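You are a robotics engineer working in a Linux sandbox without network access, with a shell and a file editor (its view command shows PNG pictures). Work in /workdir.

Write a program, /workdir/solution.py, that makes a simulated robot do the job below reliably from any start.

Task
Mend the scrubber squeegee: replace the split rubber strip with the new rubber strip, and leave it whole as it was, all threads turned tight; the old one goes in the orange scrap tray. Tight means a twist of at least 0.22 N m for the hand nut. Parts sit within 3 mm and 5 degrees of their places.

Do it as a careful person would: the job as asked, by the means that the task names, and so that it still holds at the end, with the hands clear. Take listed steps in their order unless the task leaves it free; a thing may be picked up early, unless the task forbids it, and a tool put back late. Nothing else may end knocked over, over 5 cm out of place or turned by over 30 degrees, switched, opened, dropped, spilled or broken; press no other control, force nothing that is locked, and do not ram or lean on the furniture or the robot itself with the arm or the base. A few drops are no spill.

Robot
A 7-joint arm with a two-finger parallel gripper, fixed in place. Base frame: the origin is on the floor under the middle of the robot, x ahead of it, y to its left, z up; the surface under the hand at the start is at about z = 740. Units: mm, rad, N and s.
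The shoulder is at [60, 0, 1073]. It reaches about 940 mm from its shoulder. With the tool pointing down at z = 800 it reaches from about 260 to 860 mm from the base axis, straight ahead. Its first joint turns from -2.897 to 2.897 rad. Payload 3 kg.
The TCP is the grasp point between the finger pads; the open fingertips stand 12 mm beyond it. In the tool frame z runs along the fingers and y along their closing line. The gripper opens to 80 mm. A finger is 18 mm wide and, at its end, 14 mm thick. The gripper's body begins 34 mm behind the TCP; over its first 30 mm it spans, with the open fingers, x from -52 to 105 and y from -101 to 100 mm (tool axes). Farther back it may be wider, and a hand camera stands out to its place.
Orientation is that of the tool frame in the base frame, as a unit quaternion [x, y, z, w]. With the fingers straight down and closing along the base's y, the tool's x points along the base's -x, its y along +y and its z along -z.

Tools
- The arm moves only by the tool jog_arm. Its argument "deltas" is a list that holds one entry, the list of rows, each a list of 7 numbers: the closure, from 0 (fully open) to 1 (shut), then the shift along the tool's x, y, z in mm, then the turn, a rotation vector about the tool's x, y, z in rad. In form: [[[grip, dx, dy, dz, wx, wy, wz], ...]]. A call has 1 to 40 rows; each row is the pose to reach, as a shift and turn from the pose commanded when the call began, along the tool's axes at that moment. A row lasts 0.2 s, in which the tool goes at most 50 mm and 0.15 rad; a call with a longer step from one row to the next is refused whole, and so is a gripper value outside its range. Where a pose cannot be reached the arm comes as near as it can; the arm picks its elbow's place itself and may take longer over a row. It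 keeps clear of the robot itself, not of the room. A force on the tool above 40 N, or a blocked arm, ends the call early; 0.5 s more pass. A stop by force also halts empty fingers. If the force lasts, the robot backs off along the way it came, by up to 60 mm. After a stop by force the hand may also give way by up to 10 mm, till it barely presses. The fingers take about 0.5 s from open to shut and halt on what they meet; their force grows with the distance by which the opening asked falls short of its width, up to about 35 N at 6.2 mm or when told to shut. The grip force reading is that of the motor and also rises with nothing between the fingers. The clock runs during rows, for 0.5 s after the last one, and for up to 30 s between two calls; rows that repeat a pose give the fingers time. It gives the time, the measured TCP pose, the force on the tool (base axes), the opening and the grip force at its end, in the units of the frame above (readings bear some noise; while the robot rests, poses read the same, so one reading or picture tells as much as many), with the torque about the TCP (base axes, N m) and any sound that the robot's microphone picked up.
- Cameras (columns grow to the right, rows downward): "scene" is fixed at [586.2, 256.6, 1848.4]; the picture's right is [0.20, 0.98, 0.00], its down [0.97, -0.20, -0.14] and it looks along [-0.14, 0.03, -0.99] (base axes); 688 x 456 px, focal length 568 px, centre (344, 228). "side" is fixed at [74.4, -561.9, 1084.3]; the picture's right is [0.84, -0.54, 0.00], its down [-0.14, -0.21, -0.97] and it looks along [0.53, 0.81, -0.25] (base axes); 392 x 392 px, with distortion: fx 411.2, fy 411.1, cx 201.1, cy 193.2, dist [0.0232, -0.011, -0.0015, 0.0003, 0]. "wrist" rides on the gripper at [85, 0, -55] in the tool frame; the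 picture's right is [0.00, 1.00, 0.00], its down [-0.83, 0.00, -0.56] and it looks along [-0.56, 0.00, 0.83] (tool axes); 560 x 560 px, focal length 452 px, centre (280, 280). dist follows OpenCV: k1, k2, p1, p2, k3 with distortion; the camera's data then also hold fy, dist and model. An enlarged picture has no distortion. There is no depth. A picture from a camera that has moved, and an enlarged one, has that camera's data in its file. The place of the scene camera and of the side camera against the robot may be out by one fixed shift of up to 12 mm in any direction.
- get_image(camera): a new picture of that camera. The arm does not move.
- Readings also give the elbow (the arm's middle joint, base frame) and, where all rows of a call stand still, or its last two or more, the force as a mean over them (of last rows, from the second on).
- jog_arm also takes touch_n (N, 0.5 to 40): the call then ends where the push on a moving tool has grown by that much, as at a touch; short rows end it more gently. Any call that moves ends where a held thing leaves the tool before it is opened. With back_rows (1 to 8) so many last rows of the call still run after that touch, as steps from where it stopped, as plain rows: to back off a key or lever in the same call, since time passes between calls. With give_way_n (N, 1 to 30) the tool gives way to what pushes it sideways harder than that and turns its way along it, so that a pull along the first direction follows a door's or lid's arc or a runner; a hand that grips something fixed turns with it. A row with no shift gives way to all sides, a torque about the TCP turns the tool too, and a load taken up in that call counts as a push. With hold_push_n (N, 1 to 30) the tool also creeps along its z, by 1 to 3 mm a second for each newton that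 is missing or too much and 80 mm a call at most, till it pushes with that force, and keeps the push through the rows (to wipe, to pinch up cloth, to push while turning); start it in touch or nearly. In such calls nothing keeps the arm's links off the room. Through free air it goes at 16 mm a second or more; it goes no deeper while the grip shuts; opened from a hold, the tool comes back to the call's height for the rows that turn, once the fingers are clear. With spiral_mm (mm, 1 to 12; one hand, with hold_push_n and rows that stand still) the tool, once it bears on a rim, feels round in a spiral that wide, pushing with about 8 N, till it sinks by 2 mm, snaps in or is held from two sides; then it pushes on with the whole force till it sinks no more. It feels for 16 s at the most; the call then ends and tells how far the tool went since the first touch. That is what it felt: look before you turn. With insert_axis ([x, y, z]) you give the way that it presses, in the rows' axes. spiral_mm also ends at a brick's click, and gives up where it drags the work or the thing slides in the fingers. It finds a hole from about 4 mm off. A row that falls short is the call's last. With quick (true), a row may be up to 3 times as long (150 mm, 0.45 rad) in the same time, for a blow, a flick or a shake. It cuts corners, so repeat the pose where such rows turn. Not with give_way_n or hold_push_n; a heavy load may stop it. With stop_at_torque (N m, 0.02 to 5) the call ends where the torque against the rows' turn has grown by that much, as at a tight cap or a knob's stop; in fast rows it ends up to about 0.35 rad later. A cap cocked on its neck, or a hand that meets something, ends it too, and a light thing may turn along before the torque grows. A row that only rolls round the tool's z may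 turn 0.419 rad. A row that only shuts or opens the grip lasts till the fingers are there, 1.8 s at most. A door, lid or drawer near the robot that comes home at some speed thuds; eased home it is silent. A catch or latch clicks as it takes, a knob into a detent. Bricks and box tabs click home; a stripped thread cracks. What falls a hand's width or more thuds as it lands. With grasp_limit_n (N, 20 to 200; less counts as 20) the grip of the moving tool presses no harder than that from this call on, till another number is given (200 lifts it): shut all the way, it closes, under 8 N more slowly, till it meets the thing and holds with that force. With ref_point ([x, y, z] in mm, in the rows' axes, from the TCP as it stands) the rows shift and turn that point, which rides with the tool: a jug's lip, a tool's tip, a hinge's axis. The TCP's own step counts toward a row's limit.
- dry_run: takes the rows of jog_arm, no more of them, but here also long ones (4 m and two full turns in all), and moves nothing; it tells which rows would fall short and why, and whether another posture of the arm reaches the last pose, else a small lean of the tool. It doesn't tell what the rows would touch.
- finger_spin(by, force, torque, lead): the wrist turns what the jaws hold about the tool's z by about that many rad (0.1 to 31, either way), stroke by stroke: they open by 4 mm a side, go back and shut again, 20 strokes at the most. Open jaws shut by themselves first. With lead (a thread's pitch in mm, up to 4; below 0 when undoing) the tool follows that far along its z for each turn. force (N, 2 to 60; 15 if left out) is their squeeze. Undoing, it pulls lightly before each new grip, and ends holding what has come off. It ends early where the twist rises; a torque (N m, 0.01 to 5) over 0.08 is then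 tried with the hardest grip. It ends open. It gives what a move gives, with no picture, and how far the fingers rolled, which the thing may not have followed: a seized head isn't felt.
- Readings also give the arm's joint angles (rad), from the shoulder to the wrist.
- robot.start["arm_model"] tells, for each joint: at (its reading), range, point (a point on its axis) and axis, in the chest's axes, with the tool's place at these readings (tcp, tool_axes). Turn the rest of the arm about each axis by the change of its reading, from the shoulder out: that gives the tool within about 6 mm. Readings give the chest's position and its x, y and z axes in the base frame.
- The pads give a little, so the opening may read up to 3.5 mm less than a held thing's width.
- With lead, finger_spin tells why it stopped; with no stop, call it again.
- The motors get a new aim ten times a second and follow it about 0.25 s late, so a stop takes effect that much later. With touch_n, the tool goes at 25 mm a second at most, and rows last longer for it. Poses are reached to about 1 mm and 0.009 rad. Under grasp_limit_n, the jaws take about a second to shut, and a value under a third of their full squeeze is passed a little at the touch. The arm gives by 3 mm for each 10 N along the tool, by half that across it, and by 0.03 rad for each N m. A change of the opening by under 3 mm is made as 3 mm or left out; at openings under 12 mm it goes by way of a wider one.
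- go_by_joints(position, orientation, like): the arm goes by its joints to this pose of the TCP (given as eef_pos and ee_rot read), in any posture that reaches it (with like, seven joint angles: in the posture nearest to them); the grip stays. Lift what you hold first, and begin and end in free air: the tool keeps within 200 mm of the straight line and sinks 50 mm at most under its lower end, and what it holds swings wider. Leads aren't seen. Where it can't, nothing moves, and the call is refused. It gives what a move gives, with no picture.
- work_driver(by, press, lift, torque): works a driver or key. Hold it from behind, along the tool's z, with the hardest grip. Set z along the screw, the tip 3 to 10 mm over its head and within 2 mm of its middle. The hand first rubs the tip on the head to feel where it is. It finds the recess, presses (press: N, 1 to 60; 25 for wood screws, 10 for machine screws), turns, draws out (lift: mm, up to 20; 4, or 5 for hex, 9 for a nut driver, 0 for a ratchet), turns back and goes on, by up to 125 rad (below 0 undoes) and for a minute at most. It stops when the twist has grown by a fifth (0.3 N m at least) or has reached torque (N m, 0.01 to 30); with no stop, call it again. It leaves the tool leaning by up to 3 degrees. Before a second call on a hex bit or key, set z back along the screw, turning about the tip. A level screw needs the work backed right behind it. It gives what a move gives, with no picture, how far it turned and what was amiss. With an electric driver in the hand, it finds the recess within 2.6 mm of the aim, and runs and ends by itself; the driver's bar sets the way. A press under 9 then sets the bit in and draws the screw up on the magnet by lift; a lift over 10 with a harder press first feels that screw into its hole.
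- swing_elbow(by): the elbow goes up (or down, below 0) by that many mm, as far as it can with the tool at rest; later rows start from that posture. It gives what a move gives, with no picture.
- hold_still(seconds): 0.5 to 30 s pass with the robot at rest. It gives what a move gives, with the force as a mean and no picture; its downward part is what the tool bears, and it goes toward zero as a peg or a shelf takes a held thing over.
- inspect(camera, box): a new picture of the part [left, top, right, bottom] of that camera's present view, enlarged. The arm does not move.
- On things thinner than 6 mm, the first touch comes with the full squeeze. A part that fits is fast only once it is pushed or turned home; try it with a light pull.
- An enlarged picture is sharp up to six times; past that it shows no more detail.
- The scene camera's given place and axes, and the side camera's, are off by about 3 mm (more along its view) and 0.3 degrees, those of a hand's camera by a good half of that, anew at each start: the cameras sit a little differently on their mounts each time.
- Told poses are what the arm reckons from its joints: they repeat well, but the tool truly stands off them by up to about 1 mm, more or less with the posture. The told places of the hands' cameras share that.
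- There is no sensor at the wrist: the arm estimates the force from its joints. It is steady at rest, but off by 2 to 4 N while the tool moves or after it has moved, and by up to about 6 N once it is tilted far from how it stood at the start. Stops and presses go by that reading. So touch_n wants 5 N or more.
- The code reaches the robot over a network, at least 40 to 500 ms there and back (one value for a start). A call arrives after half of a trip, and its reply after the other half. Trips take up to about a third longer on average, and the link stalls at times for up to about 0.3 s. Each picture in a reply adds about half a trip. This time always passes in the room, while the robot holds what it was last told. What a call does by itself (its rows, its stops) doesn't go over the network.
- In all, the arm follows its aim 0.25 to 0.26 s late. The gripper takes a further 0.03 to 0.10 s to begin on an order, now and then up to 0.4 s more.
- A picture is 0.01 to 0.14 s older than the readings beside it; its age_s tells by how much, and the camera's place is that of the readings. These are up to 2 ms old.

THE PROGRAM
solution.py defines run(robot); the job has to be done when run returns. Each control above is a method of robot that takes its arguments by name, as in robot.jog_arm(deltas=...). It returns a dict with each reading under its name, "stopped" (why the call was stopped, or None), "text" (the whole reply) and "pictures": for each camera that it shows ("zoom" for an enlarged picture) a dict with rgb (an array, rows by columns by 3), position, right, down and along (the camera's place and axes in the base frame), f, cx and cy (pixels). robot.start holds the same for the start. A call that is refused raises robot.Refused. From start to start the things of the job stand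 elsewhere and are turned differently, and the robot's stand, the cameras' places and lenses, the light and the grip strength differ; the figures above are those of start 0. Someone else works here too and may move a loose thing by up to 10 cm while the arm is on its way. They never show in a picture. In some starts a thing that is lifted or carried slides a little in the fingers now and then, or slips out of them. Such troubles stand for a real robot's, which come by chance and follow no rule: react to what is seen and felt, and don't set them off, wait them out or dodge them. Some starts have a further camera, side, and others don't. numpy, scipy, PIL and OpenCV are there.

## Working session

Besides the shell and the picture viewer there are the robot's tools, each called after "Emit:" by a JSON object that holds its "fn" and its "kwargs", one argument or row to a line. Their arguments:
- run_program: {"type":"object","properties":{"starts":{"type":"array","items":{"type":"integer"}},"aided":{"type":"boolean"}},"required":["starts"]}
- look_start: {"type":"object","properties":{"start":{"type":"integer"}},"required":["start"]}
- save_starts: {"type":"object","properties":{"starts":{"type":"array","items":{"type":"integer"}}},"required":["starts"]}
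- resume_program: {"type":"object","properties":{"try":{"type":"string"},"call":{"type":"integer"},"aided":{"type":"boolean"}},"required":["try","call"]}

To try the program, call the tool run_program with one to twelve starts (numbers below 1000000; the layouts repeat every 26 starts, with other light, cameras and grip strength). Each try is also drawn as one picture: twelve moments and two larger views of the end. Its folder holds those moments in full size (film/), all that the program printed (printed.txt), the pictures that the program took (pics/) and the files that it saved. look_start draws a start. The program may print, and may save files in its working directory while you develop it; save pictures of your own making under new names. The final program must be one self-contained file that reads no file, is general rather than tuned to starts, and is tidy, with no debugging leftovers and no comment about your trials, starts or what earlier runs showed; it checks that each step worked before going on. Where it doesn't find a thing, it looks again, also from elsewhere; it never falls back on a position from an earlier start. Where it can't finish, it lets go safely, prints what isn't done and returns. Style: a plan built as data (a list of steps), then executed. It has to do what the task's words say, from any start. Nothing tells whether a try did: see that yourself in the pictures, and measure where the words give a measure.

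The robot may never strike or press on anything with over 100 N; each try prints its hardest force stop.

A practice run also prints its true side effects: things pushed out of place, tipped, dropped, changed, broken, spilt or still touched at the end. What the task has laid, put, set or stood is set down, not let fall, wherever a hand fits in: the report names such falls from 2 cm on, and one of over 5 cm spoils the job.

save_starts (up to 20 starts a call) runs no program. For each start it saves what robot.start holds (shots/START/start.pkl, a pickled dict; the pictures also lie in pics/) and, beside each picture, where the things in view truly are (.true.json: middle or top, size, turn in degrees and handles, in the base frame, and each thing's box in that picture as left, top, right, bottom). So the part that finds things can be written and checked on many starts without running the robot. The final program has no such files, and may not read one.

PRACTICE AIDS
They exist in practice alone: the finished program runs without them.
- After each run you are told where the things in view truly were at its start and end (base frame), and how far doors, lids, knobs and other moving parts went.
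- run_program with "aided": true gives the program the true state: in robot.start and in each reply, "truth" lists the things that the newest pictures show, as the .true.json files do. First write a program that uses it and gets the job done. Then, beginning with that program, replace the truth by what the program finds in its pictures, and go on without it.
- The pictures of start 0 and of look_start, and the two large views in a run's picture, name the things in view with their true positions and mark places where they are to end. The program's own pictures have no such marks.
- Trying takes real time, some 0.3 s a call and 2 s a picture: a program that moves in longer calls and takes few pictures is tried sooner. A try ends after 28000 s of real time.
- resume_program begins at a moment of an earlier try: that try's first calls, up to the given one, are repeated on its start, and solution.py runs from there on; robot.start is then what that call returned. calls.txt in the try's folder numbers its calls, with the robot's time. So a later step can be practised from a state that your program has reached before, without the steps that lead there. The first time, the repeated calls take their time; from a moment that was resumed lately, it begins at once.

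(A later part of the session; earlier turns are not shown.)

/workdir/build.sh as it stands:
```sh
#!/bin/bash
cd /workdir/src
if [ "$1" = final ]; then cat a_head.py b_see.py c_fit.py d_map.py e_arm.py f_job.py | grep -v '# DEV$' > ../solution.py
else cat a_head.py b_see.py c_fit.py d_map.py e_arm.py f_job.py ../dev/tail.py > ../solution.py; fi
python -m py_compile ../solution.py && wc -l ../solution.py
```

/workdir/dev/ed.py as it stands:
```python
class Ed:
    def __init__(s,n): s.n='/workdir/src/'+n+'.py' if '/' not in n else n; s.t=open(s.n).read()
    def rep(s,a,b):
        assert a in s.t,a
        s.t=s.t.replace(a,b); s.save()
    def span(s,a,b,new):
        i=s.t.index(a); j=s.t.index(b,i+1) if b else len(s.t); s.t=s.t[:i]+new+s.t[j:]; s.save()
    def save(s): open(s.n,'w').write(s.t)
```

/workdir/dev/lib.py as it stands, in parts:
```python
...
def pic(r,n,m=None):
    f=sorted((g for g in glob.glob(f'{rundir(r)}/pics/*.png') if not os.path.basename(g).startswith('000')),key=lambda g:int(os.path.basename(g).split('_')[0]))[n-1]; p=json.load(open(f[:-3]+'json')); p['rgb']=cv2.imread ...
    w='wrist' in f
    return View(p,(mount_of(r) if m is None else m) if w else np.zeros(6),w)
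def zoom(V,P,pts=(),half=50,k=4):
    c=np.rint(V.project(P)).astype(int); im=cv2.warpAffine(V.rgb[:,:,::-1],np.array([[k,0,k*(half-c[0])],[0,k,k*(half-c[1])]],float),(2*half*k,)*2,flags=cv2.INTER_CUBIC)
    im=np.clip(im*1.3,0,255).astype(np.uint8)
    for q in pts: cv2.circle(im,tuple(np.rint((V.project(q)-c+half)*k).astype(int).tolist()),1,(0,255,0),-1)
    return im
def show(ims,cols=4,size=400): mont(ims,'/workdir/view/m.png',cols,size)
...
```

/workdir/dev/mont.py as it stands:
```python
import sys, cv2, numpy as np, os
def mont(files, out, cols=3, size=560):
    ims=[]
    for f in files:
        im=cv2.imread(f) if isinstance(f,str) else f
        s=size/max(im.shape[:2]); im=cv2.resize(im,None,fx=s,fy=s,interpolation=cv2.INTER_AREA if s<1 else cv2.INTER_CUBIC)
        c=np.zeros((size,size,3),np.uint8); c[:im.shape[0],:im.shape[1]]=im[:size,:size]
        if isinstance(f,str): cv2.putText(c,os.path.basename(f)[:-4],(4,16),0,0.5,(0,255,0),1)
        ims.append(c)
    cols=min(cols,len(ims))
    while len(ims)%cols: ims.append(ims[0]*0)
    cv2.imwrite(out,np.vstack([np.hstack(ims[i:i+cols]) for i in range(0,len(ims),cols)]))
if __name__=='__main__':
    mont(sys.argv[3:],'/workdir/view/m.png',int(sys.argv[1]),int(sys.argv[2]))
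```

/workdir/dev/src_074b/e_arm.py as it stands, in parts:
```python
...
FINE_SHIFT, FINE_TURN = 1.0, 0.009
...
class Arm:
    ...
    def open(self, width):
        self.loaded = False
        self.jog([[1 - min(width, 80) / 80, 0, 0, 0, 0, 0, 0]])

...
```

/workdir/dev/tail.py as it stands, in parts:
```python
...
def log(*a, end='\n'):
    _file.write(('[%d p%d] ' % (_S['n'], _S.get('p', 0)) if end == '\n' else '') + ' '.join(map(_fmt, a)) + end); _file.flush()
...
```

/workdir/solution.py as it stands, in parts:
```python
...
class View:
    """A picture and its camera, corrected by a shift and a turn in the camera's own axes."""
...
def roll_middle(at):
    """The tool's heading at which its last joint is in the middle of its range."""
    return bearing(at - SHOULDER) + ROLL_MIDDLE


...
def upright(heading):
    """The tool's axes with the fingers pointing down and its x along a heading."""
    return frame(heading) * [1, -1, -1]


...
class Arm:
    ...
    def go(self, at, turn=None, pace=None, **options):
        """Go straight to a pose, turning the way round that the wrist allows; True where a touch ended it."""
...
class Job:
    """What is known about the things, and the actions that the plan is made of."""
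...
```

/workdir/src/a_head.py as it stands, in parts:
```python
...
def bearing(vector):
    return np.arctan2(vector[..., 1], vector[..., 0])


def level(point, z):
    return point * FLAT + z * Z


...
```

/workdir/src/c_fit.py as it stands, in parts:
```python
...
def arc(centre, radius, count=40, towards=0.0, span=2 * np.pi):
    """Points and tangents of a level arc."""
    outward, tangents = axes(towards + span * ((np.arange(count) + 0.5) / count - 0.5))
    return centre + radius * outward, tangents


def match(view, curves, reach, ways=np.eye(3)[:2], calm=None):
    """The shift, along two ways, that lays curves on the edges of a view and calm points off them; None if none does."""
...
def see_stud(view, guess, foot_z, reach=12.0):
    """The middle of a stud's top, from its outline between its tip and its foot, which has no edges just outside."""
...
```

```bash
cd /workdir; cat dev/lib.py; ls runs/075_start400/pics | head -8; ls runs/075_start400/pics | wc -l
```

```text
import json,glob,pickle,os,sys,time
os.chdir('/tmp')
exec(open('/workdir/solution.py').read())
sys.path.insert(0,'/workdir/dev')
from mont import mont
def rundir(r): return '/workdir/runs/%03d_start%d'%r
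def mount_of(r):
    for l in open(rundir(r)+'/log.txt'):
        if ' mount ' in l: m=np.array(l.split('mount [')[1].split(']')[0].split(),float)/[1,1,1,1e3,1e3,1e3]
    return m
def pic(r,n,m=None):
    f=sorted((g for g in glob.glob(f'{rundir(r)}/pics/*.png') if not os.path.basename(g).startswith('000')),key=lambda g:int(os.path.basename(g).split('_')[0]))[n-1]; p=json.load(open(f[:-3]+'json')); p['rgb']=cv2.imread(f)[:,:,::-1].copy()
    w='wrist' in f
    return View(p,(mount_of(r) if m is None else m) if w else np.zeros(6),w)
def zoom(V,P,pts=(),half=50,k=4):
    c=np.rint(V.project(P)).astype(int); im=cv2.warpAffine(V.rgb[:,:,::-1],np.array([[k,0,k*(half-c[0])],[0,k,k*(half-c[1])]],float),(2*half*k,)*2,flags=cv2.INTER_CUBIC)
    im=np.clip(im*1.3,0,255).astype(np.uint8)
    for q in pts: cv2.circle(im,tuple(np.rint((V.project(q)-c+half)*k).astype(int).tolist()),1,(0,255,0),-1)
    return im
def show(ims,cols=4,size=400): mont(ims,'/workdir/view/m.png',cols,size)
PAL=np.array([[128,128,128],[0,0,255],[0,255,255],[0,140,255],[40,80,130],[0,0,0]],np.uint8)
def load(f):
    p=json.load(open(f[:-3]+'json')); p['rgb']=cv2.imread(f)[:,:,::-1].copy(); return p
def shot(n):
    return pickle.load(open(f'/workdir/shots/{n}/start.pkl','rb')),json.load(open(f'/workdir/shots/{n}/pics/000_scene.true.json'))['things']
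def bgr(V): return np.clip(V.rgb[:,:,::-1],0,255).astype(np.uint8).copy()
000_scene.json
000_scene.png
000_side.json
000_side.png
000_wrist.json
000_wrist.png
002_scene.json
002_scene.png
222
```

```bash
cd /workdir; cat > /tmp/t1.py <<'EOF'
exec(open('/workdir/dev/lib.py').read())
r=(75,400); ims=[]
for n,P,foot in ((47,[139.29,718.36,802],776),(48,[263.11,560.13,802],776),(57,[138.73,716.06,802],781),(58,[262.75,560.47,802],781),(69,[139.52,717.62,802],781),(70,[262.93,559.74,802],781)):
    V=pic(r,n); P=np.array(P,float); P=see_stud(V,P,foot); print(n,P,match.last, V.at-P)
    away=bearing(P-V.at)
    pts=list(arc(P,2.0,12)[0])+list(arc(P-Z,3,10,away,np.pi)[0])+list(arc(level(P,foot),3,10,away+np.pi,np.pi)[0])
    ims.append(zoom(V,P-8*Z,pts,50,4)); ims.append(zoom(V,P-8*Z,(),50,4))
show(ims,4,400)
EOF
python /tmp/t1.py
```

```text
47 [139.25 718.32 802.  ] (np.float64(0.6569066382239943), np.float64(5.957838477775378)) [ -8.85 -79.33  85.03]
48 [263.11 560.09 802.  ] (np.float64(0.6875677955932976), np.float64(5.372941019152505)) [ -8.39 -78.11  83.14]
57 [138.73 716.02 802.  ] (np.float64(1.3854679440606419), np.float64(9.909328472487704)) [  8.6  -64.74  83.54]
58 [262.75 560.47 802.  ] (np.float64(1.3825746133429326), np.float64(9.56696761615721)) [ 10.08 -64.6   84.14]
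69 [139.48 717.62 802.  ] (np.float64(1.454168997603259), np.float64(11.187221913919128)) [  4.69 -61.08  92.07]
70 [262.93 559.74 802.  ] (np.float64(1.4408837437949378), np.float64(10.803514778315293)) [  6.24 -59.6   89.78]
```

View /workdir/view/m.png

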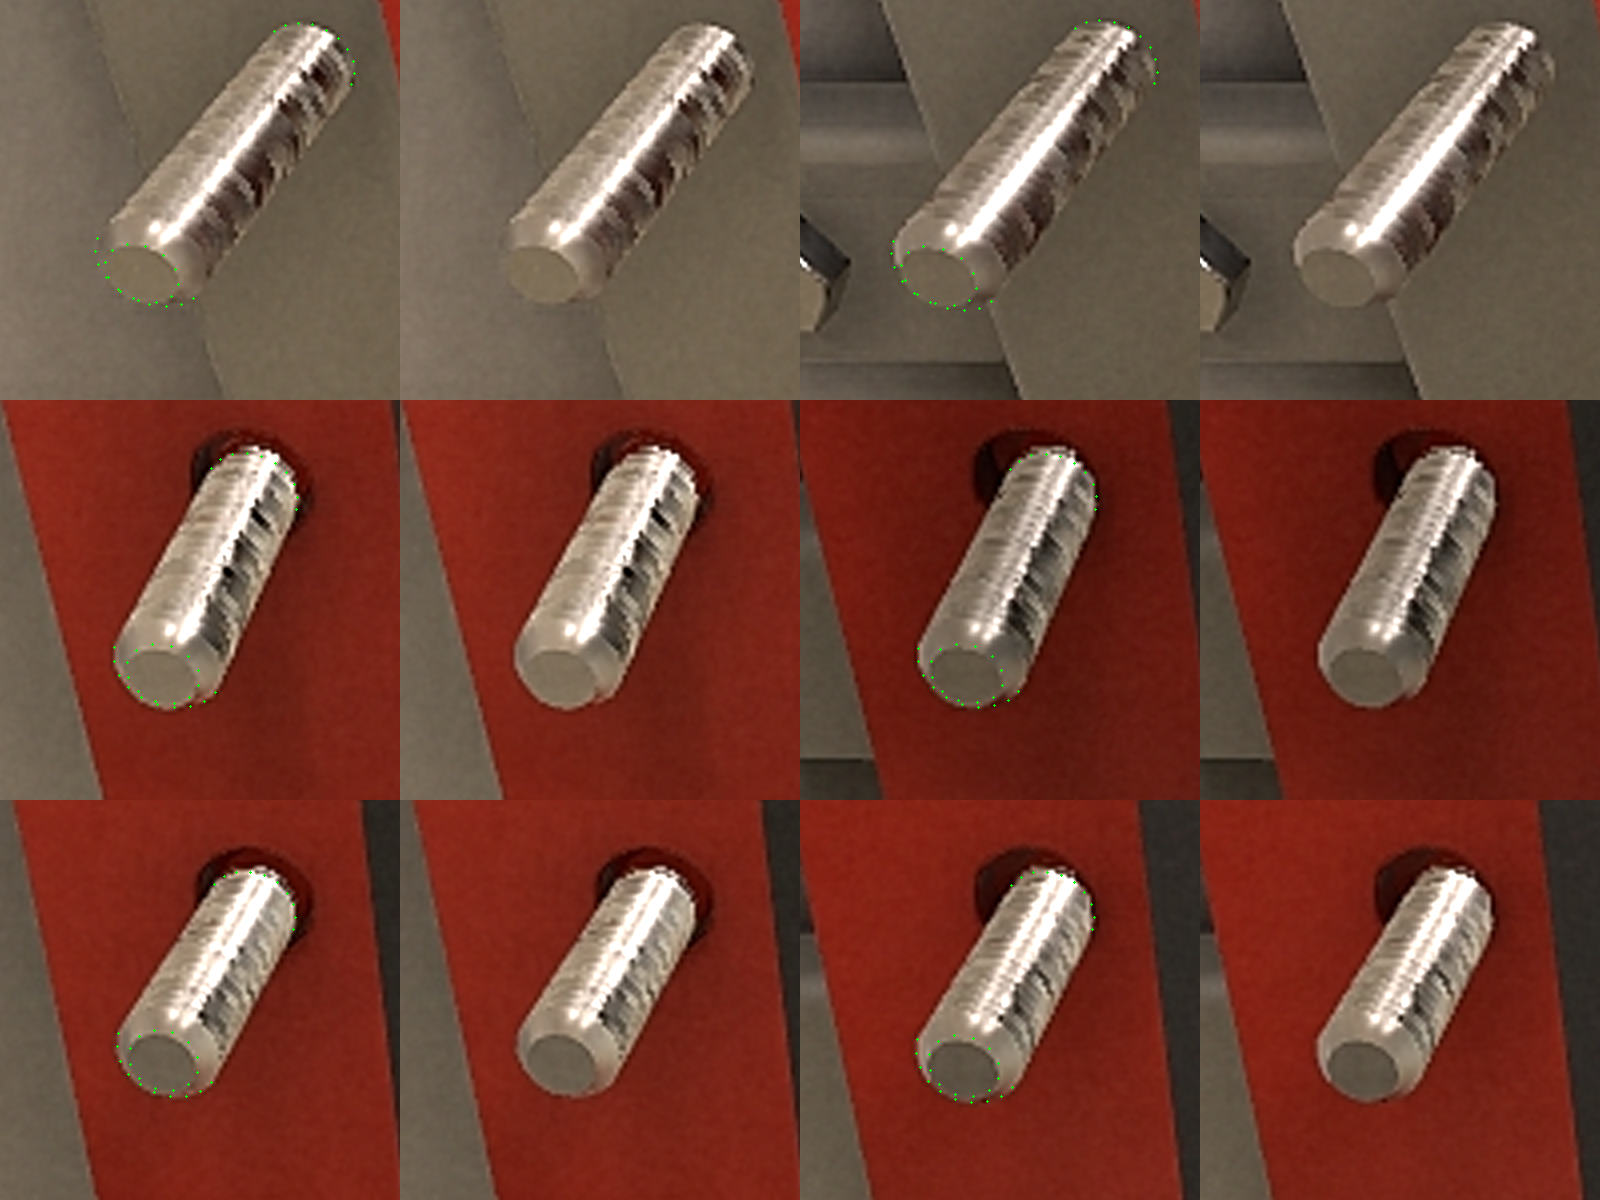

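```bash
cd /workdir; ls runs/075_start400; sed -n '255,264p' runs/075_start400/calls.txt | cut -c1-400; for n in 258 260 295 297 225 227; do ls runs/075_start400/pics/${n}_*.json 2>/dev/null; cat runs/075_start400/pics/${n}_wrist.json | tr -d ' \n' | cut -c1-400; echo; done
```

```text
calls.txt
film
film.png
log.txt
pics
printed.txt
solution.py
states.txt
255 441.0 s get_image
256 442.4 s jog_arm
257 444.6 s jog_arm
258 444.7 s get_image
259 447.2 s jog_arm
260 447.3 s get_image
261 448.8 s jog_arm
262 448.9 s get_image
263 450.0 s jog_arm
264 450.1 s get_image

runs/075_start400/pics/260_wrist.json
{"position":[-85.2,713.1,842.9],"right":[-0.5377,0.8431,-0.0029],"down":[0.698,0.4472,0.5592],"along":[0.4728,0.2986,-0.8291],"f":451.8,"cx":280.0,"cy":280.0,"age_s":0.108}


runs/075_start400/pics/297_wrist.json
{"position":[148.0,652.5,884.5],"right":[-0.7825,-0.6227,0.0022],"down":[-0.5137,0.6476,0.5627],"along":[-0.3519,0.4392,-0.8266],"f":451.8,"cx":280.0,"cy":280.0,"age_s":0.095}


cat: runs/075_start400/pics/258_wrist.json: No such file or directory
cat: runs/075_start400/pics/295_wrist.json: No such file or directory
cat: runs/075_start400/pics/225_wrist.json: No such file or directory
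cat: runs/075_start400/pics/227_wrist.json: No such file or directory
```

```bash
cd /workdir; python - <<'EOF'
import glob,re,numpy as np
rows=[]
for d in sorted(glob.glob('runs/0[67][45]_start*')):
    try: L=open(d+'/log.txt').read()
    except: continue
    c=[l.split() for l in open(d+'/calls.txt') if re.match(r'\d+ ',l)]
    dt=[float(b[1])-float(a[1]) for a,b in zip(c,c[1:]) if b[3]=='get_image' and a[3]=='jog_arm']
    g=[float(l.split()[-1])-200 for l in L.split('\n') if '  studs ' in l]
    if g: rows.append((np.mean(dt),d,np.round(g,2)))
for r in sorted(rows,key=lambda r:r[0]): print('%.2f'%r[0],r[1],r[2])
EOF
```

```text
0.05 runs/075_start402 [ 0.05  0.52  0.47 -0.1 ]
0.06 runs/064_start219 [-0.71 -0.28 -0.07  0.59]
0.06 runs/074_start249 [ 0.42  0.63 -0.9   0.17]
0.09 runs/064_start214 [ 0.11  0.25 -0.48  0.47]
0.09 runs/075_start406 [-0.04  0.39  0.04  0.37]
0.10 runs/064_start209 [ 0.2  -0.2  -0.09 -0.04]
0.10 runs/075_start401 [-0.7  -1.29 -0.35 -0.65]
0.10 runs/075_start400 [ 0.52  0.37  0.92 -1.03  0.4 ]
0.11 runs/064_start215 [-0.18  0.33  0.3   0.12]
0.11 runs/074_start335 [ 0.47 -0.41  0.13 -0.1 ]
0.12 runs/074_start224 [-0.68  0.25 -0.14 -0.03]
0.13 runs/064_start211 [-0.09  0.1   0.04 -0.38]
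0.13 runs/074_start226 [0.28 0.19 0.22 0.06]
0.16 runs/064_start208 [ 0.19  0.45  0.24 -0.01]
0.17 runs/064_start218 [0.11 0.41 0.36 0.37]
0.17 runs/074_start221 [-0.17  0.27 -0.28 -0.29]
0.17 runs/064_start212 [ 0.08 -0.14 -0.06  0.01]
0.17 runs/064_start216 [-0.09 -0.12 -0.64  0.27]
0.19 runs/074_start317 [-0.05 -0.19 -0.25 -0.15]
0.21 runs/075_start405 [-0.22  0.06  1.05  0.06]
0.23 runs/075_start411 [ 0.08  0.03  0.33 -0.47]
0.25 runs/074_start222 [ 0.11 -0.12  0.18 -0.2 ]
0.26 runs/075_start404 [-0.67  0.51 -0.2  -0.31]
0.29 runs/075_start409 [-0.06  0.04 -0.03  0.11]
0.30 runs/074_start220 [ 0.12  0.03  0.21 -0.01]
0.31 runs/075_start408 [-0.04 -0.06 -0.09 -0.35]
0.33 runs/074_start213 [-0.02  0.12 -0.07  0.01]
0.34 runs/075_start410 [-0.02  0.53  0.19  0.48]
0.35 runs/074_start225 [ 0.17  0.    0.23 -0.12]
0.38 runs/064_start210 [0.04 0.51 0.34 0.1 ]
0.38 runs/075_start403 [ 0.43 -0.2  -0.41  0.2 ]
0.40 runs/074_start163 [-0.25 -0.35 -0.14  0.05]
0.40 runs/074_start127 [-0.05 -0.17 -0.19  0.35]
0.42 runs/075_start407 [-0.02  0.1   0.23  0.29]
0.48 runs/064_start217 [ 0.41 -0.19 -0.02  0.14]
```

```bash
cd /workdir; ./build.sh final >/dev/null; cat >> solution.py <<'EOF'

def run(robot):
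    np.set_printoptions(precision=2, suppress=True)
    job = Job(robot); arm = job.arm
    a = np.array([440., 200., 900.]); b = np.array([440., 400., 900.]); t = upright(roll_middle(a))
    arm.go(a, t)
    for pace, goal in ((25, b), (45, a), (25, b), (45, b - [0, 0, 40]), (45, b)):
        arm.go(goal, t, pace=pace); p0 = arm.at; c0 = arm.reading['clock']
        out = []
        for k in range(5):
            r = robot.get_image(camera='wrist'); v = View(r['pictures']['wrist'], on_hand=True)
            out.append((round(r.get('clock', 0) - c0, 2), r['pictures']['wrist'].get('age_s'), v.tool_at - p0))
        print(pace, goal, p0 - goal, *out)
EOF
```

```text
(no output)
```

Emit:
{"fn": "resume_program", "kwargs": {
  "try": "075_start402",
  "call": 1
}}

```text
start 402: the program ran to its end; ended at 16 s after 31 calls; force stops 0; side effects: none; picture: runs/076_start402/film.png
truly, at the start (base frame, mm): scrubber squeegee middle [492.0, 263.0, 771.0], turned -82.0 degrees; new rubber strip middle [435.0, 568.0, 756.0], turned -172.0 degrees; clamp bar middle [479.0, 261.0, 786.0], turned -82.0 degrees; hand nut middle [464.0, 360.0, 799.0], turned -82.0 degrees; hand nut middle [493.0, 162.0, 799.0], turned -82.0 degrees; split rubber strip middle [471.0, 260.0, 778.0], turned -82.0 degrees; orange scrap tray top [513.0, -10.0, 744.0], turned -92.0 degrees; strip rest middle [435.0, 568.0, 747.0], turned -172.0 degrees
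truly, at the end (base frame, mm): scrubber squeegee middle [492.0, 263.0, 771.0], turned -82.0 degrees; new rubber strip middle [435.0, 568.0, 756.0], turned -172.0 degrees; clamp bar middle [479.0, 261.0, 786.0], turned -82.0 degrees; hand nut middle [464.0, 360.0, 799.0], turned -82.0 degrees; hand nut middle [493.0, 162.0, 799.0], turned -82.0 degrees; split rubber strip middle [471.0, 260.0, 778.0], turned -82.0 degrees; orange scrap tray top [513.0, -10.0, 744.0], turned -92.0 degrees; strip rest middle [435.0, 568.0, 747.0], turned -172.0 degrees; squeegee leaflet middle [750.0, 397.0, 873.0], turned -89.0 degrees; scrap tray middle [513.0, -10.0, 755.0], turned -92.0 degrees
25 [440. 400. 900.] [0.6 1.6 0.3] (-8.5, 0.033, array([ 0.28, -0.42, -0.16])) (-8.5, 0.047, array([ 0.36, -0.58, -0.15])) (-8.5, 0.037, array([-0.04, -0.97, -0.24])) (-8.5, 0.051, array([-0.23, -1.35, -0.2 ])) (-8.5, 0.054, array([-0.13, -1.34, -0.19]))
45 [440. 200. 900.] [-0.3 -1.8 -0.5] (-10.6, 0.042, array([ 0.56, -0.14,  0.34])) (-10.6, 0.046, array([0.56, 0.03, 0.31])) (-10.6, 0.026, array([0.56, 0.12, 0.28])) (-10.6, 0.04, array([0.65, 0.2 , 0.26])) (-10.6, 0.043, array([0.65, 0.3 , 0.26]))
25 [440. 400. 900.] [0.3 1.5 0. ] (-13.3, 0.04, array([ 0.44, -0.43, -0.04])) (-13.3, 0.054, array([ 0.35, -0.6 , -0.09])) (-13.3, 0.035, array([ 0.35, -0.68, -0.06])) (-13.3, 0.038, array([ 0.35, -0.75, -0.03])) (-13.3, 0.052, array([ 0.35, -0.75, -0.01]))
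45 [440. 400. 860.] [ 0.1 -0.3  0.2] (-14.4, 0.042, array([ 1.35, -1.05,  0.06])) (-14.4, 0.022, array([ 1.16, -1.16,  0.16])) (-14.4, 0.026, array([ 0.91, -1.05,  0.05])) (-14.4, 0.05, array([ 0.41, -0.86, -0.17])) (-14.4, 0.03, array([ 0.21, -0.74, -0.14]))
45 [440. 400. 900.] [-0.6 -0.7 -0.7] (-15.6, 0.03, array([ 0.8 , -0.31,  0.6 ])) (-15.6, 0.044, array([ 0.91, -0.21,  0.81])) (-15.6, 0.024, array([ 0.92, -0.33,  0.78])) (-15.6, 0.048, array([ 1.02, -0.35,  0.66])) (-15.6, 0.028, array([ 1.02, -0.35,  0.65]))
```

```bash
cd /workdir; ./build.sh final >/dev/null; cat >> solution.py <<'EOF'

def run(robot):
    np.set_printoptions(precision=2, suppress=True)
    job = Job(robot); arm = job.arm
    a = np.array([440., 200., 900.]); b = np.array([500., 400., 900.]); t = upright(roll_middle(a))
    arm.go(a, t)
    jog = arm.jog
    for extra in (0, 1, 2, 3, 4):
        arm.jog = lambda rows, **o: jog(list(rows) + list(rows[-1:]) * extra, **o)
        res = []
        for pace, goal in ((25, b), (45, a), (45, b), (45, b - [0, 0, 40]), (25, b - [20, 0, 30]), (25, a)):
            arm.go(goal, t, pace=pace); p0 = arm.at
            v = View(robot.get_image(camera='wrist')['pictures']['wrist'], on_hand=True)
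            p1 = np.array(robot.hold_still(seconds=1.5)['eef_pos'])
            res.append((np.linalg.norm(p0 - p1), np.linalg.norm(v.tool_at - p1), np.linalg.norm(p1 - goal)))
        print(extra, 'end of call', np.array(res)[:, 0], 'picture', np.array(res)[:, 1], 'goal miss', np.array(res)[:, 2])
EOF
```

```text
(no output)
```

Emit:
{"fn": "resume_program", "kwargs": {
  "try": "075_start402",
  "call": 1
}}

```text
start 402: the program ran to its end; ended at 132 s after 91 calls; force stops 0; side effects: none; picture: runs/077_start402/film.png
truly, at the start (base frame, mm): scrubber squeegee middle [492.0, 263.0, 771.0], turned -82.0 degrees; new rubber strip middle [435.0, 568.0, 756.0], turned -172.0 degrees; clamp bar middle [479.0, 261.0, 786.0], turned -82.0 degrees; hand nut middle [464.0, 360.0, 799.0], turned -82.0 degrees; hand nut middle [493.0, 162.0, 799.0], turned -82.0 degrees; split rubber strip middle [471.0, 260.0, 778.0], turned -82.0 degrees; orange scrap tray top [513.0, -10.0, 744.0], turned -92.0 degrees; strip rest middle [435.0, 568.0, 747.0], turned -172.0 degrees
truly, at the end (base frame, mm): scrubber squeegee middle [492.0, 263.0, 771.0], turned -82.0 degrees; new rubber strip middle [435.0, 568.0, 756.0], turned -172.0 degrees; clamp bar middle [479.0, 261.0, 786.0], turned -82.0 degrees; hand nut middle [464.0, 360.0, 799.0], turned -82.0 degrees; hand nut middle [493.0, 162.0, 799.0], turned -82.0 degrees; split rubber strip middle [471.0, 260.0, 778.0], turned -82.0 degrees; orange scrap tray top [513.0, -10.0, 744.0], turned -92.0 degrees; scrap tray middle [513.0, -10.0, 755.0], turned -92.0 degrees; squeegee leaflet middle [750.0, 397.0, 873.0], turned -89.0 degrees; strip rest middle [435.0, 568.0, 747.0],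 turned -172.0 degrees
0 end of call [0.3  0.17 0.   0.58 0.22 0.47] picture [0.73 0.59 0.51 1.64 0.6  0.85] goal miss [1.18 1.85 1.4  1.07 0.98 1.12]
1 end of call [0.22 0.67 0.24 0.14 0.14 0.2 ] picture [0.77 0.94 0.76 0.84 0.58 0.77] goal miss [0.93 1.1  1.59 1.02 0.57 1.06]
2 end of call [0.2  0.14 0.33 0.14 0.14 0.17] picture [0.61 0.34 0.4  0.4  0.9  0.67] goal miss [0.32 0.2  0.22 0.81 0.37 0.55]
3 end of call [0.14 0.1  0.1  0.1  0.1  0.1 ] picture [0.75 0.71 0.65 0.69 0.36 0.83] goal miss [0.45 0.24 0.14 0.73 0.49 0.82]
4 end of call [0.1 0.  0.  0.  0.1 0. ] picture [0.83 0.54 0.59 0.42 0.86 0.77] goal miss [0.35 0.24 0.65 0.64 0.24 1.03]
```

```bash
cd /workdir/src; PYTHONPATH=../dev python - <<'EOF'
from ed import Ed
e=Ed('e_arm')
e.rep("FINE_SHIFT, FINE_TURN = 1.0, 0.009","FINE_SHIFT, FINE_TURN, SETTLING_ROWS = 1.0, 0.009, 3")
e.rep("""        poses = np.linspace(*ends, count + 1)[1:]
        for part in np.array_split(poses, (count + 39) // 40):
""","""        shares = np.r_[np.arange(1, count + 1) / count, np.ones(0 if options else SETTLING_ROWS)]
        for part in np.array_split(ends[0] + np.outer(shares, way), (len(shares) + 39) // 40):
""")
e.rep('"""Go straight to a pose, turning the way round that the wrist allows; True where a touch ended it."""','"""Go straight to a pose, turning the way round that the wrist allows, and settle; True where a touch ended it."""')
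EOF
cd ..; ./build.sh
```

```text
1834 ../solution.py
```

Emit:
{"fn": "run_program", "kwargs": {
  "starts": [412,413,414,415,416,417,418,419,420,421,422,423]
}}

```text
start 412: the program ran to its end; ended at 939 s after 563 calls; force stops 0; side effects: none; picture: runs/078_start412/film.png
truly, at the start (base frame, mm): scrubber squeegee middle [751.0, -217.0, 771.0], turned -128.0 degrees; new rubber strip middle [929.0, 37.0, 756.0], turned 142.0 degrees; clamp bar middle [740.0, -208.0, 786.0], turned -128.0 degrees; hand nut middle [801.0, -129.0, 799.0], turned -128.0 degrees; hand nut middle [679.0, -288.0, 799.0], turned -128.0 degrees; split rubber strip middle [734.0, -204.0, 778.0], turned -128.0 degrees; orange scrap tray top [445.0, -352.0, 744.0], turned -149.0 degrees; scrap tray middle [445.0, -352.0, 755.0], turned -149.0 degrees
truly, at the end (base frame, mm): scrubber squeegee middle [741.0, -216.0, 771.0], turned -130.0 degrees; new rubber strip middle [725.0, -202.0, 778.0], turned -130.0 degrees; clamp bar middle [730.0, -207.0, 786.0], turned -130.0 degrees; hand nut middle [794.0, -130.0, 799.0], turned 21.0 degrees; hand nut middle [666.0, -283.0, 799.0], turned -174.0 degrees; split rubber strip middle [445.0, -351.0, 746.0], turned 120.0 degrees; orange scrap tray top [445.0, -352.0, 744.0], turned -149.0 degrees; scrap tray middle [445.0, -352.0, 755.0], turned -149.0 degrees
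lay the clamp bar on the studs: the part slipped out of the fingers
The squeegee is mended.

start 413: the program ran to its end; ended at 920 s after 548 calls; force stops 0; side effects: none; picture: runs/078_start413/film.png
truly, at the start (base frame, mm): scrubber squeegee middle [231.0, 592.0, 771.0], turned -45.0 degrees; new rubber strip middle [2.0, 801.0, 756.0], turned -135.0 degrees; clamp bar middle [221.0, 582.0, 786.0], turned -45.0 degrees; hand nut middle [150.0, 652.0, 799.0], turned -45.0 degrees; hand nut middle [292.0, 511.0, 799.0], turned -45.0 degrees; split rubber strip middle [216.0, 577.0, 778.0], turned -45.0 degrees; orange scrap tray top [467.0, 381.0, 744.0], turned -55.0 degrees; scrap tray middle [467.0, 381.0, 755.0], turned -55.0 degrees
truly, at the end (base frame, mm): scrubber squeegee middle [225.0, 589.0, 771.0], turned -46.0 degrees; new rubber strip middle [209.0, 575.0, 778.0], turned -46.0 degrees; clamp bar middle [214.0, 580.0, 786.0], turned -46.0 degrees; hand nut middle [145.0, 652.0, 799.0], turned -21.0 degrees; hand nut middle [284.0, 508.0, 799.0], turned 105.0 degrees; split rubber strip middle [466.0, 381.0, 746.0], turned -146.0 degrees; orange scrap tray top [467.0, 381.0, 744.0], turned -55.0 degrees
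The squeegee is mended.

start 414: the program ran to its end; ended at 1168 s after 600 calls; force stops 0; side effects: none; picture: runs/078_start414/film.png
truly, at the start (base frame, mm): scrubber squeegee middle [698.0, -166.0, 771.0], turned -145.0 degrees; new rubber strip middle [943.0, 24.0, 756.0], turned 125.0 degrees; clamp bar middle [690.0, -155.0, 786.0], turned -145.0 degrees; hand nut middle [771.0, -97.0, 799.0], turned -145.0 degrees; hand nut middle [608.0, -212.0, 799.0], turned -145.0 degrees; split rubber strip middle [685.0, -149.0, 778.0], turned -145.0 degrees; orange scrap tray top [415.0, -392.0, 744.0], turned -129.0 degrees; scrap tray middle [415.0, -392.0, 755.0], turned -129.0 degrees
truly, at the end (base frame, mm): scrubber squeegee middle [701.0, -163.0, 771.0], turned -146.0 degrees; new rubber strip middle [690.0, -146.0, 778.0], turned -146.0 degrees; clamp bar middle [693.0, -152.0, 786.0], turned -146.0 degrees; hand nut middle [776.0, -96.0, 799.0], turned -154.0 degrees; hand nut middle [610.0, -207.0, 799.0], turned 18.0 degrees; split rubber strip middle [417.0, -390.0, 746.0], turned 142.0 degrees; orange scrap tray top [414.0, -393.0, 744.0], turned -129.0 degrees; scrap tray middle [414.0, -393.0, 755.0], turned -129.0 degrees
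The squeegee is mended.

start 415: the program ran to its end; ended at 1005 s after 579 calls; force stops 0; side effects: none; picture: runs/078_start415/film.png
truly, at the start (base frame, mm): scrubber squeegee middle [210.0, 487.0, 771.0], turned -52.0 degrees; new rubber strip middle [-12.0, 819.0, 756.0], turned -144.0 degrees; clamp bar middle [199.0, 479.0, 786.0], turned -52.0 degrees; hand nut middle [137.0, 557.0, 799.0], turned -52.0 degrees; hand nut middle [261.0, 400.0, 799.0], turned -52.0 degrees; split rubber strip middle [193.0, 474.0, 778.0], turned -52.0 degrees; orange scrap tray top [496.0, 343.0, 744.0], turned -48.0 degrees; squeegee leaflet middle [363.0, 665.0, 873.0], turned -50.0 degrees
truly, at the end (base frame, mm): scrubber squeegee middle [210.0, 491.0, 771.0], turned -52.0 degrees; new rubber strip middle [193.0, 478.0, 778.0], turned -52.0 degrees; clamp bar middle [199.0, 483.0, 786.0], turned -52.0 degrees; hand nut middle [137.0, 561.0, 799.0], turned 116.0 degrees; hand nut middle [260.0, 403.0, 799.0], turned -78.0 degrees; split rubber strip middle [496.0, 346.0, 746.0], turned -137.0 degrees; orange scrap tray top [496.0, 343.0, 744.0], turned -48.0 degrees
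The squeegee is mended.

start 416: the program ran to its end; ended at 1012 s after 591 calls; force stops 0; side effects: none; picture: runs/078_start416/film.png
truly, at the start (base frame, mm): scrubber squeegee middle [533.0, 234.0, 771.0], turned -86.0 degrees; new rubber strip middle [486.0, 626.0, 756.0], turned -177.0 degrees; clamp bar middle [519.0, 233.0, 786.0], turned -86.0 degrees; hand nut middle [512.0, 332.0, 799.0], turned -86.0 degrees; hand nut middle [526.0, 133.0, 799.0], turned -86.0 degrees; split rubber strip middle [511.0, 232.0, 778.0], turned -86.0 degrees; orange scrap tray top [524.0, -58.0, 744.0], turned -96.0 degrees; scrap tray middle [524.0, -58.0, 755.0], turned -96.0 degrees
truly, at the end (base frame, mm): scrubber squeegee middle [532.0, 231.0, 771.0], turned -87.0 degrees; new rubber strip middle [510.0, 230.0, 778.0], turned -87.0 degrees; clamp bar middle [518.0, 230.0, 786.0], turned -86.0 degrees; hand nut middle [512.0, 330.0, 799.0], turned -82.0 degrees; hand nut middle [524.0, 130.0, 799.0], turned -81.0 degrees; split rubber strip middle [525.0, -56.0, 746.0], turned 174.0 degrees; orange scrap tray top [524.0, -58.0, 744.0], turned -96.0 degrees
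The squeegee is mended.

start 417: the program ran to its end; ended at 1054 s after 512 calls; force stops 0; side effects: none; picture: runs/078_start417/film.png
truly, at the start (base frame, mm): scrubber squeegee middle [461.0, -295.0, 771.0], turned -132.0 degrees; new rubber strip middle [658.0, -55.0, 756.0], turned 138.0 degrees; clamp bar middle [451.0, -286.0, 786.0], turned -132.0 degrees; hand nut middle [518.0, -211.0, 799.0], turned -132.0 degrees; hand nut middle [384.0, -360.0, 799.0], turned -132.0 degrees; split rubber strip middle [445.0, -281.0, 778.0], turned -132.0 degrees; orange scrap tray top [237.0, -491.0, 744.0], turned -136.0 degrees; scrap tray middle [237.0, -491.0, 755.0], turned -136.0 degrees
truly, at the end (base frame, mm): scrubber squeegee middle [465.0, -291.0, 771.0], turned -133.0 degrees; new rubber strip middle [450.0, -276.0, 778.0], turned -133.0 degrees; clamp bar middle [456.0, -281.0, 786.0], turned -133.0 degrees; hand nut middle [523.0, -209.0, 799.0], turned -172.0 degrees; hand nut middle [387.0, -355.0, 799.0], turned -152.0 degrees; split rubber strip middle [247.0, -493.0, 746.0], turned 136.0 degrees; orange scrap tray top [237.0, -491.0, 744.0], turned -136.0 degrees; scrap tray middle [237.0, -491.0, 755.0], turned -136.0 degrees
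The squeegee is mended.

start 418: the program ran to its end; ended at 970 s after 593 calls; force stops 1, the hardest at 40 N; side effects: none; picture: runs/078_start418/film.png
truly, at the start (base frame, mm): scrubber squeegee middle [568.0, 281.0, 771.0], turned -105.0 degrees; new rubber strip middle [588.0, 509.0, 756.0], turned 164.0 degrees; clamp bar middle [555.0, 285.0, 786.0], turned -105.0 degrees; hand nut middle [580.0, 381.0, 799.0], turned -105.0 degrees; hand nut middle [529.0, 188.0, 799.0], turned -105.0 degrees; split rubber strip middle [547.0, 286.0, 778.0], turned -105.0 degrees; orange scrap tray top [470.0, -54.0, 744.0], turned -106.0 degrees; scrap tray middle [470.0, -54.0, 755.0], turned -106.0 degrees
truly, at the end (base frame, mm): scrubber squeegee middle [565.0, 275.0, 771.0], turned -105.0 degrees; new rubber strip middle [544.0, 280.0, 778.0], turned -106.0 degrees; clamp bar middle [552.0, 279.0, 786.0], turned -105.0 degrees; hand nut middle [578.0, 376.0, 799.0], turned 70.0 degrees; hand nut middle [525.0, 183.0, 799.0], turned -125.0 degrees; split rubber strip middle [471.0, -56.0, 746.0], turned 163.0 degrees; orange scrap tray top [470.0, -54.0, 744.0], turned -106.0 degrees
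screw the first hand nut on tight: the nut is not where it should be
The squeegee is mended.

start 419: the program ran to its end; ended at 1016 s after 579 calls; force stops 0; side effects: none; picture: runs/078_start419/film.png
truly, at the start (base frame, mm): scrubber squeegee middle [219.0, 702.0, 771.0], turned -34.0 degrees; new rubber strip middle [3.0, 806.0, 756.0], turned -123.0 degrees; clamp bar middle [212.0, 690.0, 786.0], turned -34.0 degrees; hand nut middle [128.0, 746.0, 799.0], turned -34.0 degrees; hand nut middle [295.0, 635.0, 799.0], turned -34.0 degrees; split rubber strip middle [207.0, 684.0, 778.0], turned -34.0 degrees; orange scrap tray top [456.0, 509.0, 744.0], turned -38.0 degrees
truly, at the end (base frame, mm): scrubber squeegee middle [216.0, 699.0, 771.0], turned -37.0 degrees; new rubber strip middle [202.0, 681.0, 778.0], turned -37.0 degrees; clamp bar middle [207.0, 687.0, 786.0], turned -37.0 degrees; hand nut middle [127.0, 747.0, 799.0], turned -61.0 degrees; hand nut middle [288.0, 628.0, 799.0], turned 148.0 degrees; split rubber strip middle [455.0, 511.0, 746.0], turned -128.0 degrees; orange scrap tray top [456.0, 509.0, 744.0], turned -38.0 degrees
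screw the second hand nut on tight: the nut is not where it should be
The squeegee is mended.

start 420: the program ran to its end; ended at 1088 s after 543 calls; force stops 0; side effects: none; picture: runs/078_start420/film.png
truly, at the start (base frame, mm): scrubber squeegee middle [466.0, 328.0, 771.0], turned -106.0 degrees; new rubber strip middle [462.0, 553.0, 756.0], turned 162.0 degrees; clamp bar middle [452.0, 332.0, 786.0], turned -106.0 degrees; hand nut middle [479.0, 428.0, 799.0], turned -106.0 degrees; hand nut middle [425.0, 236.0, 799.0], turned -106.0 degrees; split rubber strip middle [445.0, 334.0, 778.0], turned -106.0 degrees; orange scrap tray top [556.0, -95.0, 744.0], turned -75.0 degrees; strip rest middle [462.0, 553.0, 747.0], turned 162.0 degrees; squeegee leaflet middle [771.0, 266.0, 873.0], turned -86.0 degrees
truly, at the end (base frame, mm): scrubber squeegee middle [466.0, 333.0, 771.0], turned -106.0 degrees; new rubber strip middle [446.0, 338.0, 778.0], turned -106.0 degrees; clamp bar middle [453.0, 337.0, 786.0], turned -106.0 degrees; hand nut middle [480.0, 433.0, 799.0], turned -146.0 degrees; hand nut middle [424.0, 240.0, 799.0], turned 75.0 degrees; split rubber strip middle [556.0, -93.0, 746.0], turned -166.0 degrees; orange scrap tray top [556.0, -95.0, 744.0], turned -75.0 degrees; scrap tray middle [556.0, -95.0, 755.0], turned -75.0 degrees
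The squeegee is mended.

start 421: the program ran to its end; ended at 1204 s after 595 calls; force stops 0; side effects: none; picture: runs/078_start421/film.png
truly, at the start (base frame, mm): scrubber squeegee middle [163.0, 515.0, 771.0], turned -58.0 degrees; new rubber strip middle [-11.0, 771.0, 756.0], turned -148.0 degrees; clamp bar middle [151.0, 507.0, 786.0], turned -58.0 degrees; hand nut middle [99.0, 593.0, 799.0], turned -58.0 degrees; hand nut middle [204.0, 422.0, 799.0], turned -58.0 degrees; split rubber strip middle [145.0, 504.0, 778.0], turned -58.0 degrees; orange scrap tray top [425.0, 305.0, 744.0], turned -46.0 degrees
truly, at the end (base frame, mm): scrubber squeegee middle [159.0, 519.0, 771.0], turned -59.0 degrees; new rubber strip middle [140.0, 507.0, 778.0], turned -59.0 degrees; clamp bar middle [146.0, 511.0, 786.0], turned -59.0 degrees; hand nut middle [95.0, 597.0, 799.0], turned -59.0 degrees; hand nut middle [198.0, 426.0, 799.0], turned -75.0 degrees; split rubber strip middle [426.0, 307.0, 746.0], turned -137.0 degrees; orange scrap tray top [425.0, 305.0, 744.0], turned -46.0 degrees; scrap tray middle [425.0, 305.0, 755.0], turned -46.0 degrees
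The squeegee is mended.

start 422: the program ran to its end; ended at 933 s after 588 calls; force stops 0; side effects: none; picture: runs/078_start422/film.png
truly, at the start (base frame, mm): scrubber squeegee middle [246.0, 571.0, 771.0], turned -50.0 degrees; new rubber strip middle [35.0, 799.0, 756.0], turned -140.0 degrees; clamp bar middle [235.0, 562.0, 786.0], turned -50.0 degrees; hand nut middle [171.0, 638.0, 799.0], turned -50.0 degrees; hand nut middle [300.0, 485.0, 799.0], turned -50.0 degrees; split rubber strip middle [230.0, 557.0, 778.0], turned -50.0 degrees; orange scrap tray top [561.0, 382.0, 744.0], turned -45.0 degrees; scrap tray middle [561.0, 382.0, 755.0], turned -45.0 degrees; squeegee leaflet middle [408.0, 740.0, 873.0], turned -34.0 degrees
truly, at the end (base frame, mm): scrubber squeegee middle [245.0, 571.0, 771.0], turned -53.0 degrees; new rubber strip middle [228.0, 558.0, 778.0], turned -53.0 degrees; clamp bar middle [234.0, 563.0, 786.0], turned -53.0 degrees; hand nut middle [174.0, 643.0, 799.0], turned 102.0 degrees; hand nut middle [294.0, 483.0, 799.0], turned -86.0 degrees; split rubber strip middle [562.0, 383.0, 746.0], turned -135.0 degrees; orange scrap tray top [562.0, 382.0, 744.0], turned -45.0 degrees; scrap tray middle [562.0, 382.0, 755.0], turned -45.0 degrees
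The squeegee is mended.

start 423: the program ran to its end; ended at 981 s after 600 calls; force stops 1, the hardest at 48 N; side effects: none; picture: runs/078_start423/film.png
truly, at the start (base frame, mm): scrubber squeegee middle [277.0, 671.0, 771.0], turned -33.0 degrees; new rubber strip middle [9.0, 828.0, 756.0], turned -123.0 degrees; clamp bar middle [269.0, 659.0, 786.0], turned -33.0 degrees; hand nut middle [186.0, 714.0, 799.0], turned -33.0 degrees; hand nut middle [353.0, 605.0, 799.0], turned -33.0 degrees; split rubber strip middle [265.0, 653.0, 778.0], turned -33.0 degrees; orange scrap tray top [519.0, 409.0, 744.0], turned -47.0 degrees
truly, at the end (base frame, mm): scrubber squeegee middle [142.0, 695.0, 771.0], turned -24.0 degrees; new rubber strip middle [133.0, 676.0, 778.0], turned -24.0 degrees; clamp bar middle [136.0, 682.0, 786.0], turned -24.0 degrees; hand nut middle [45.0, 722.0, 799.0], turned -55.0 degrees; hand nut middle [228.0, 641.0, 799.0], turned 148.0 degrees; split rubber strip middle [520.0, 412.0, 746.0], turned -137.0 degrees; orange scrap tray top [519.0, 408.0, 744.0], turned -47.0 degrees; scrap tray middle [519.0, 408.0, 755.0], turned -47.0 degrees
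screw the second hand nut on tight: the nut does not go onto its stud
The squeegee is mended.
```

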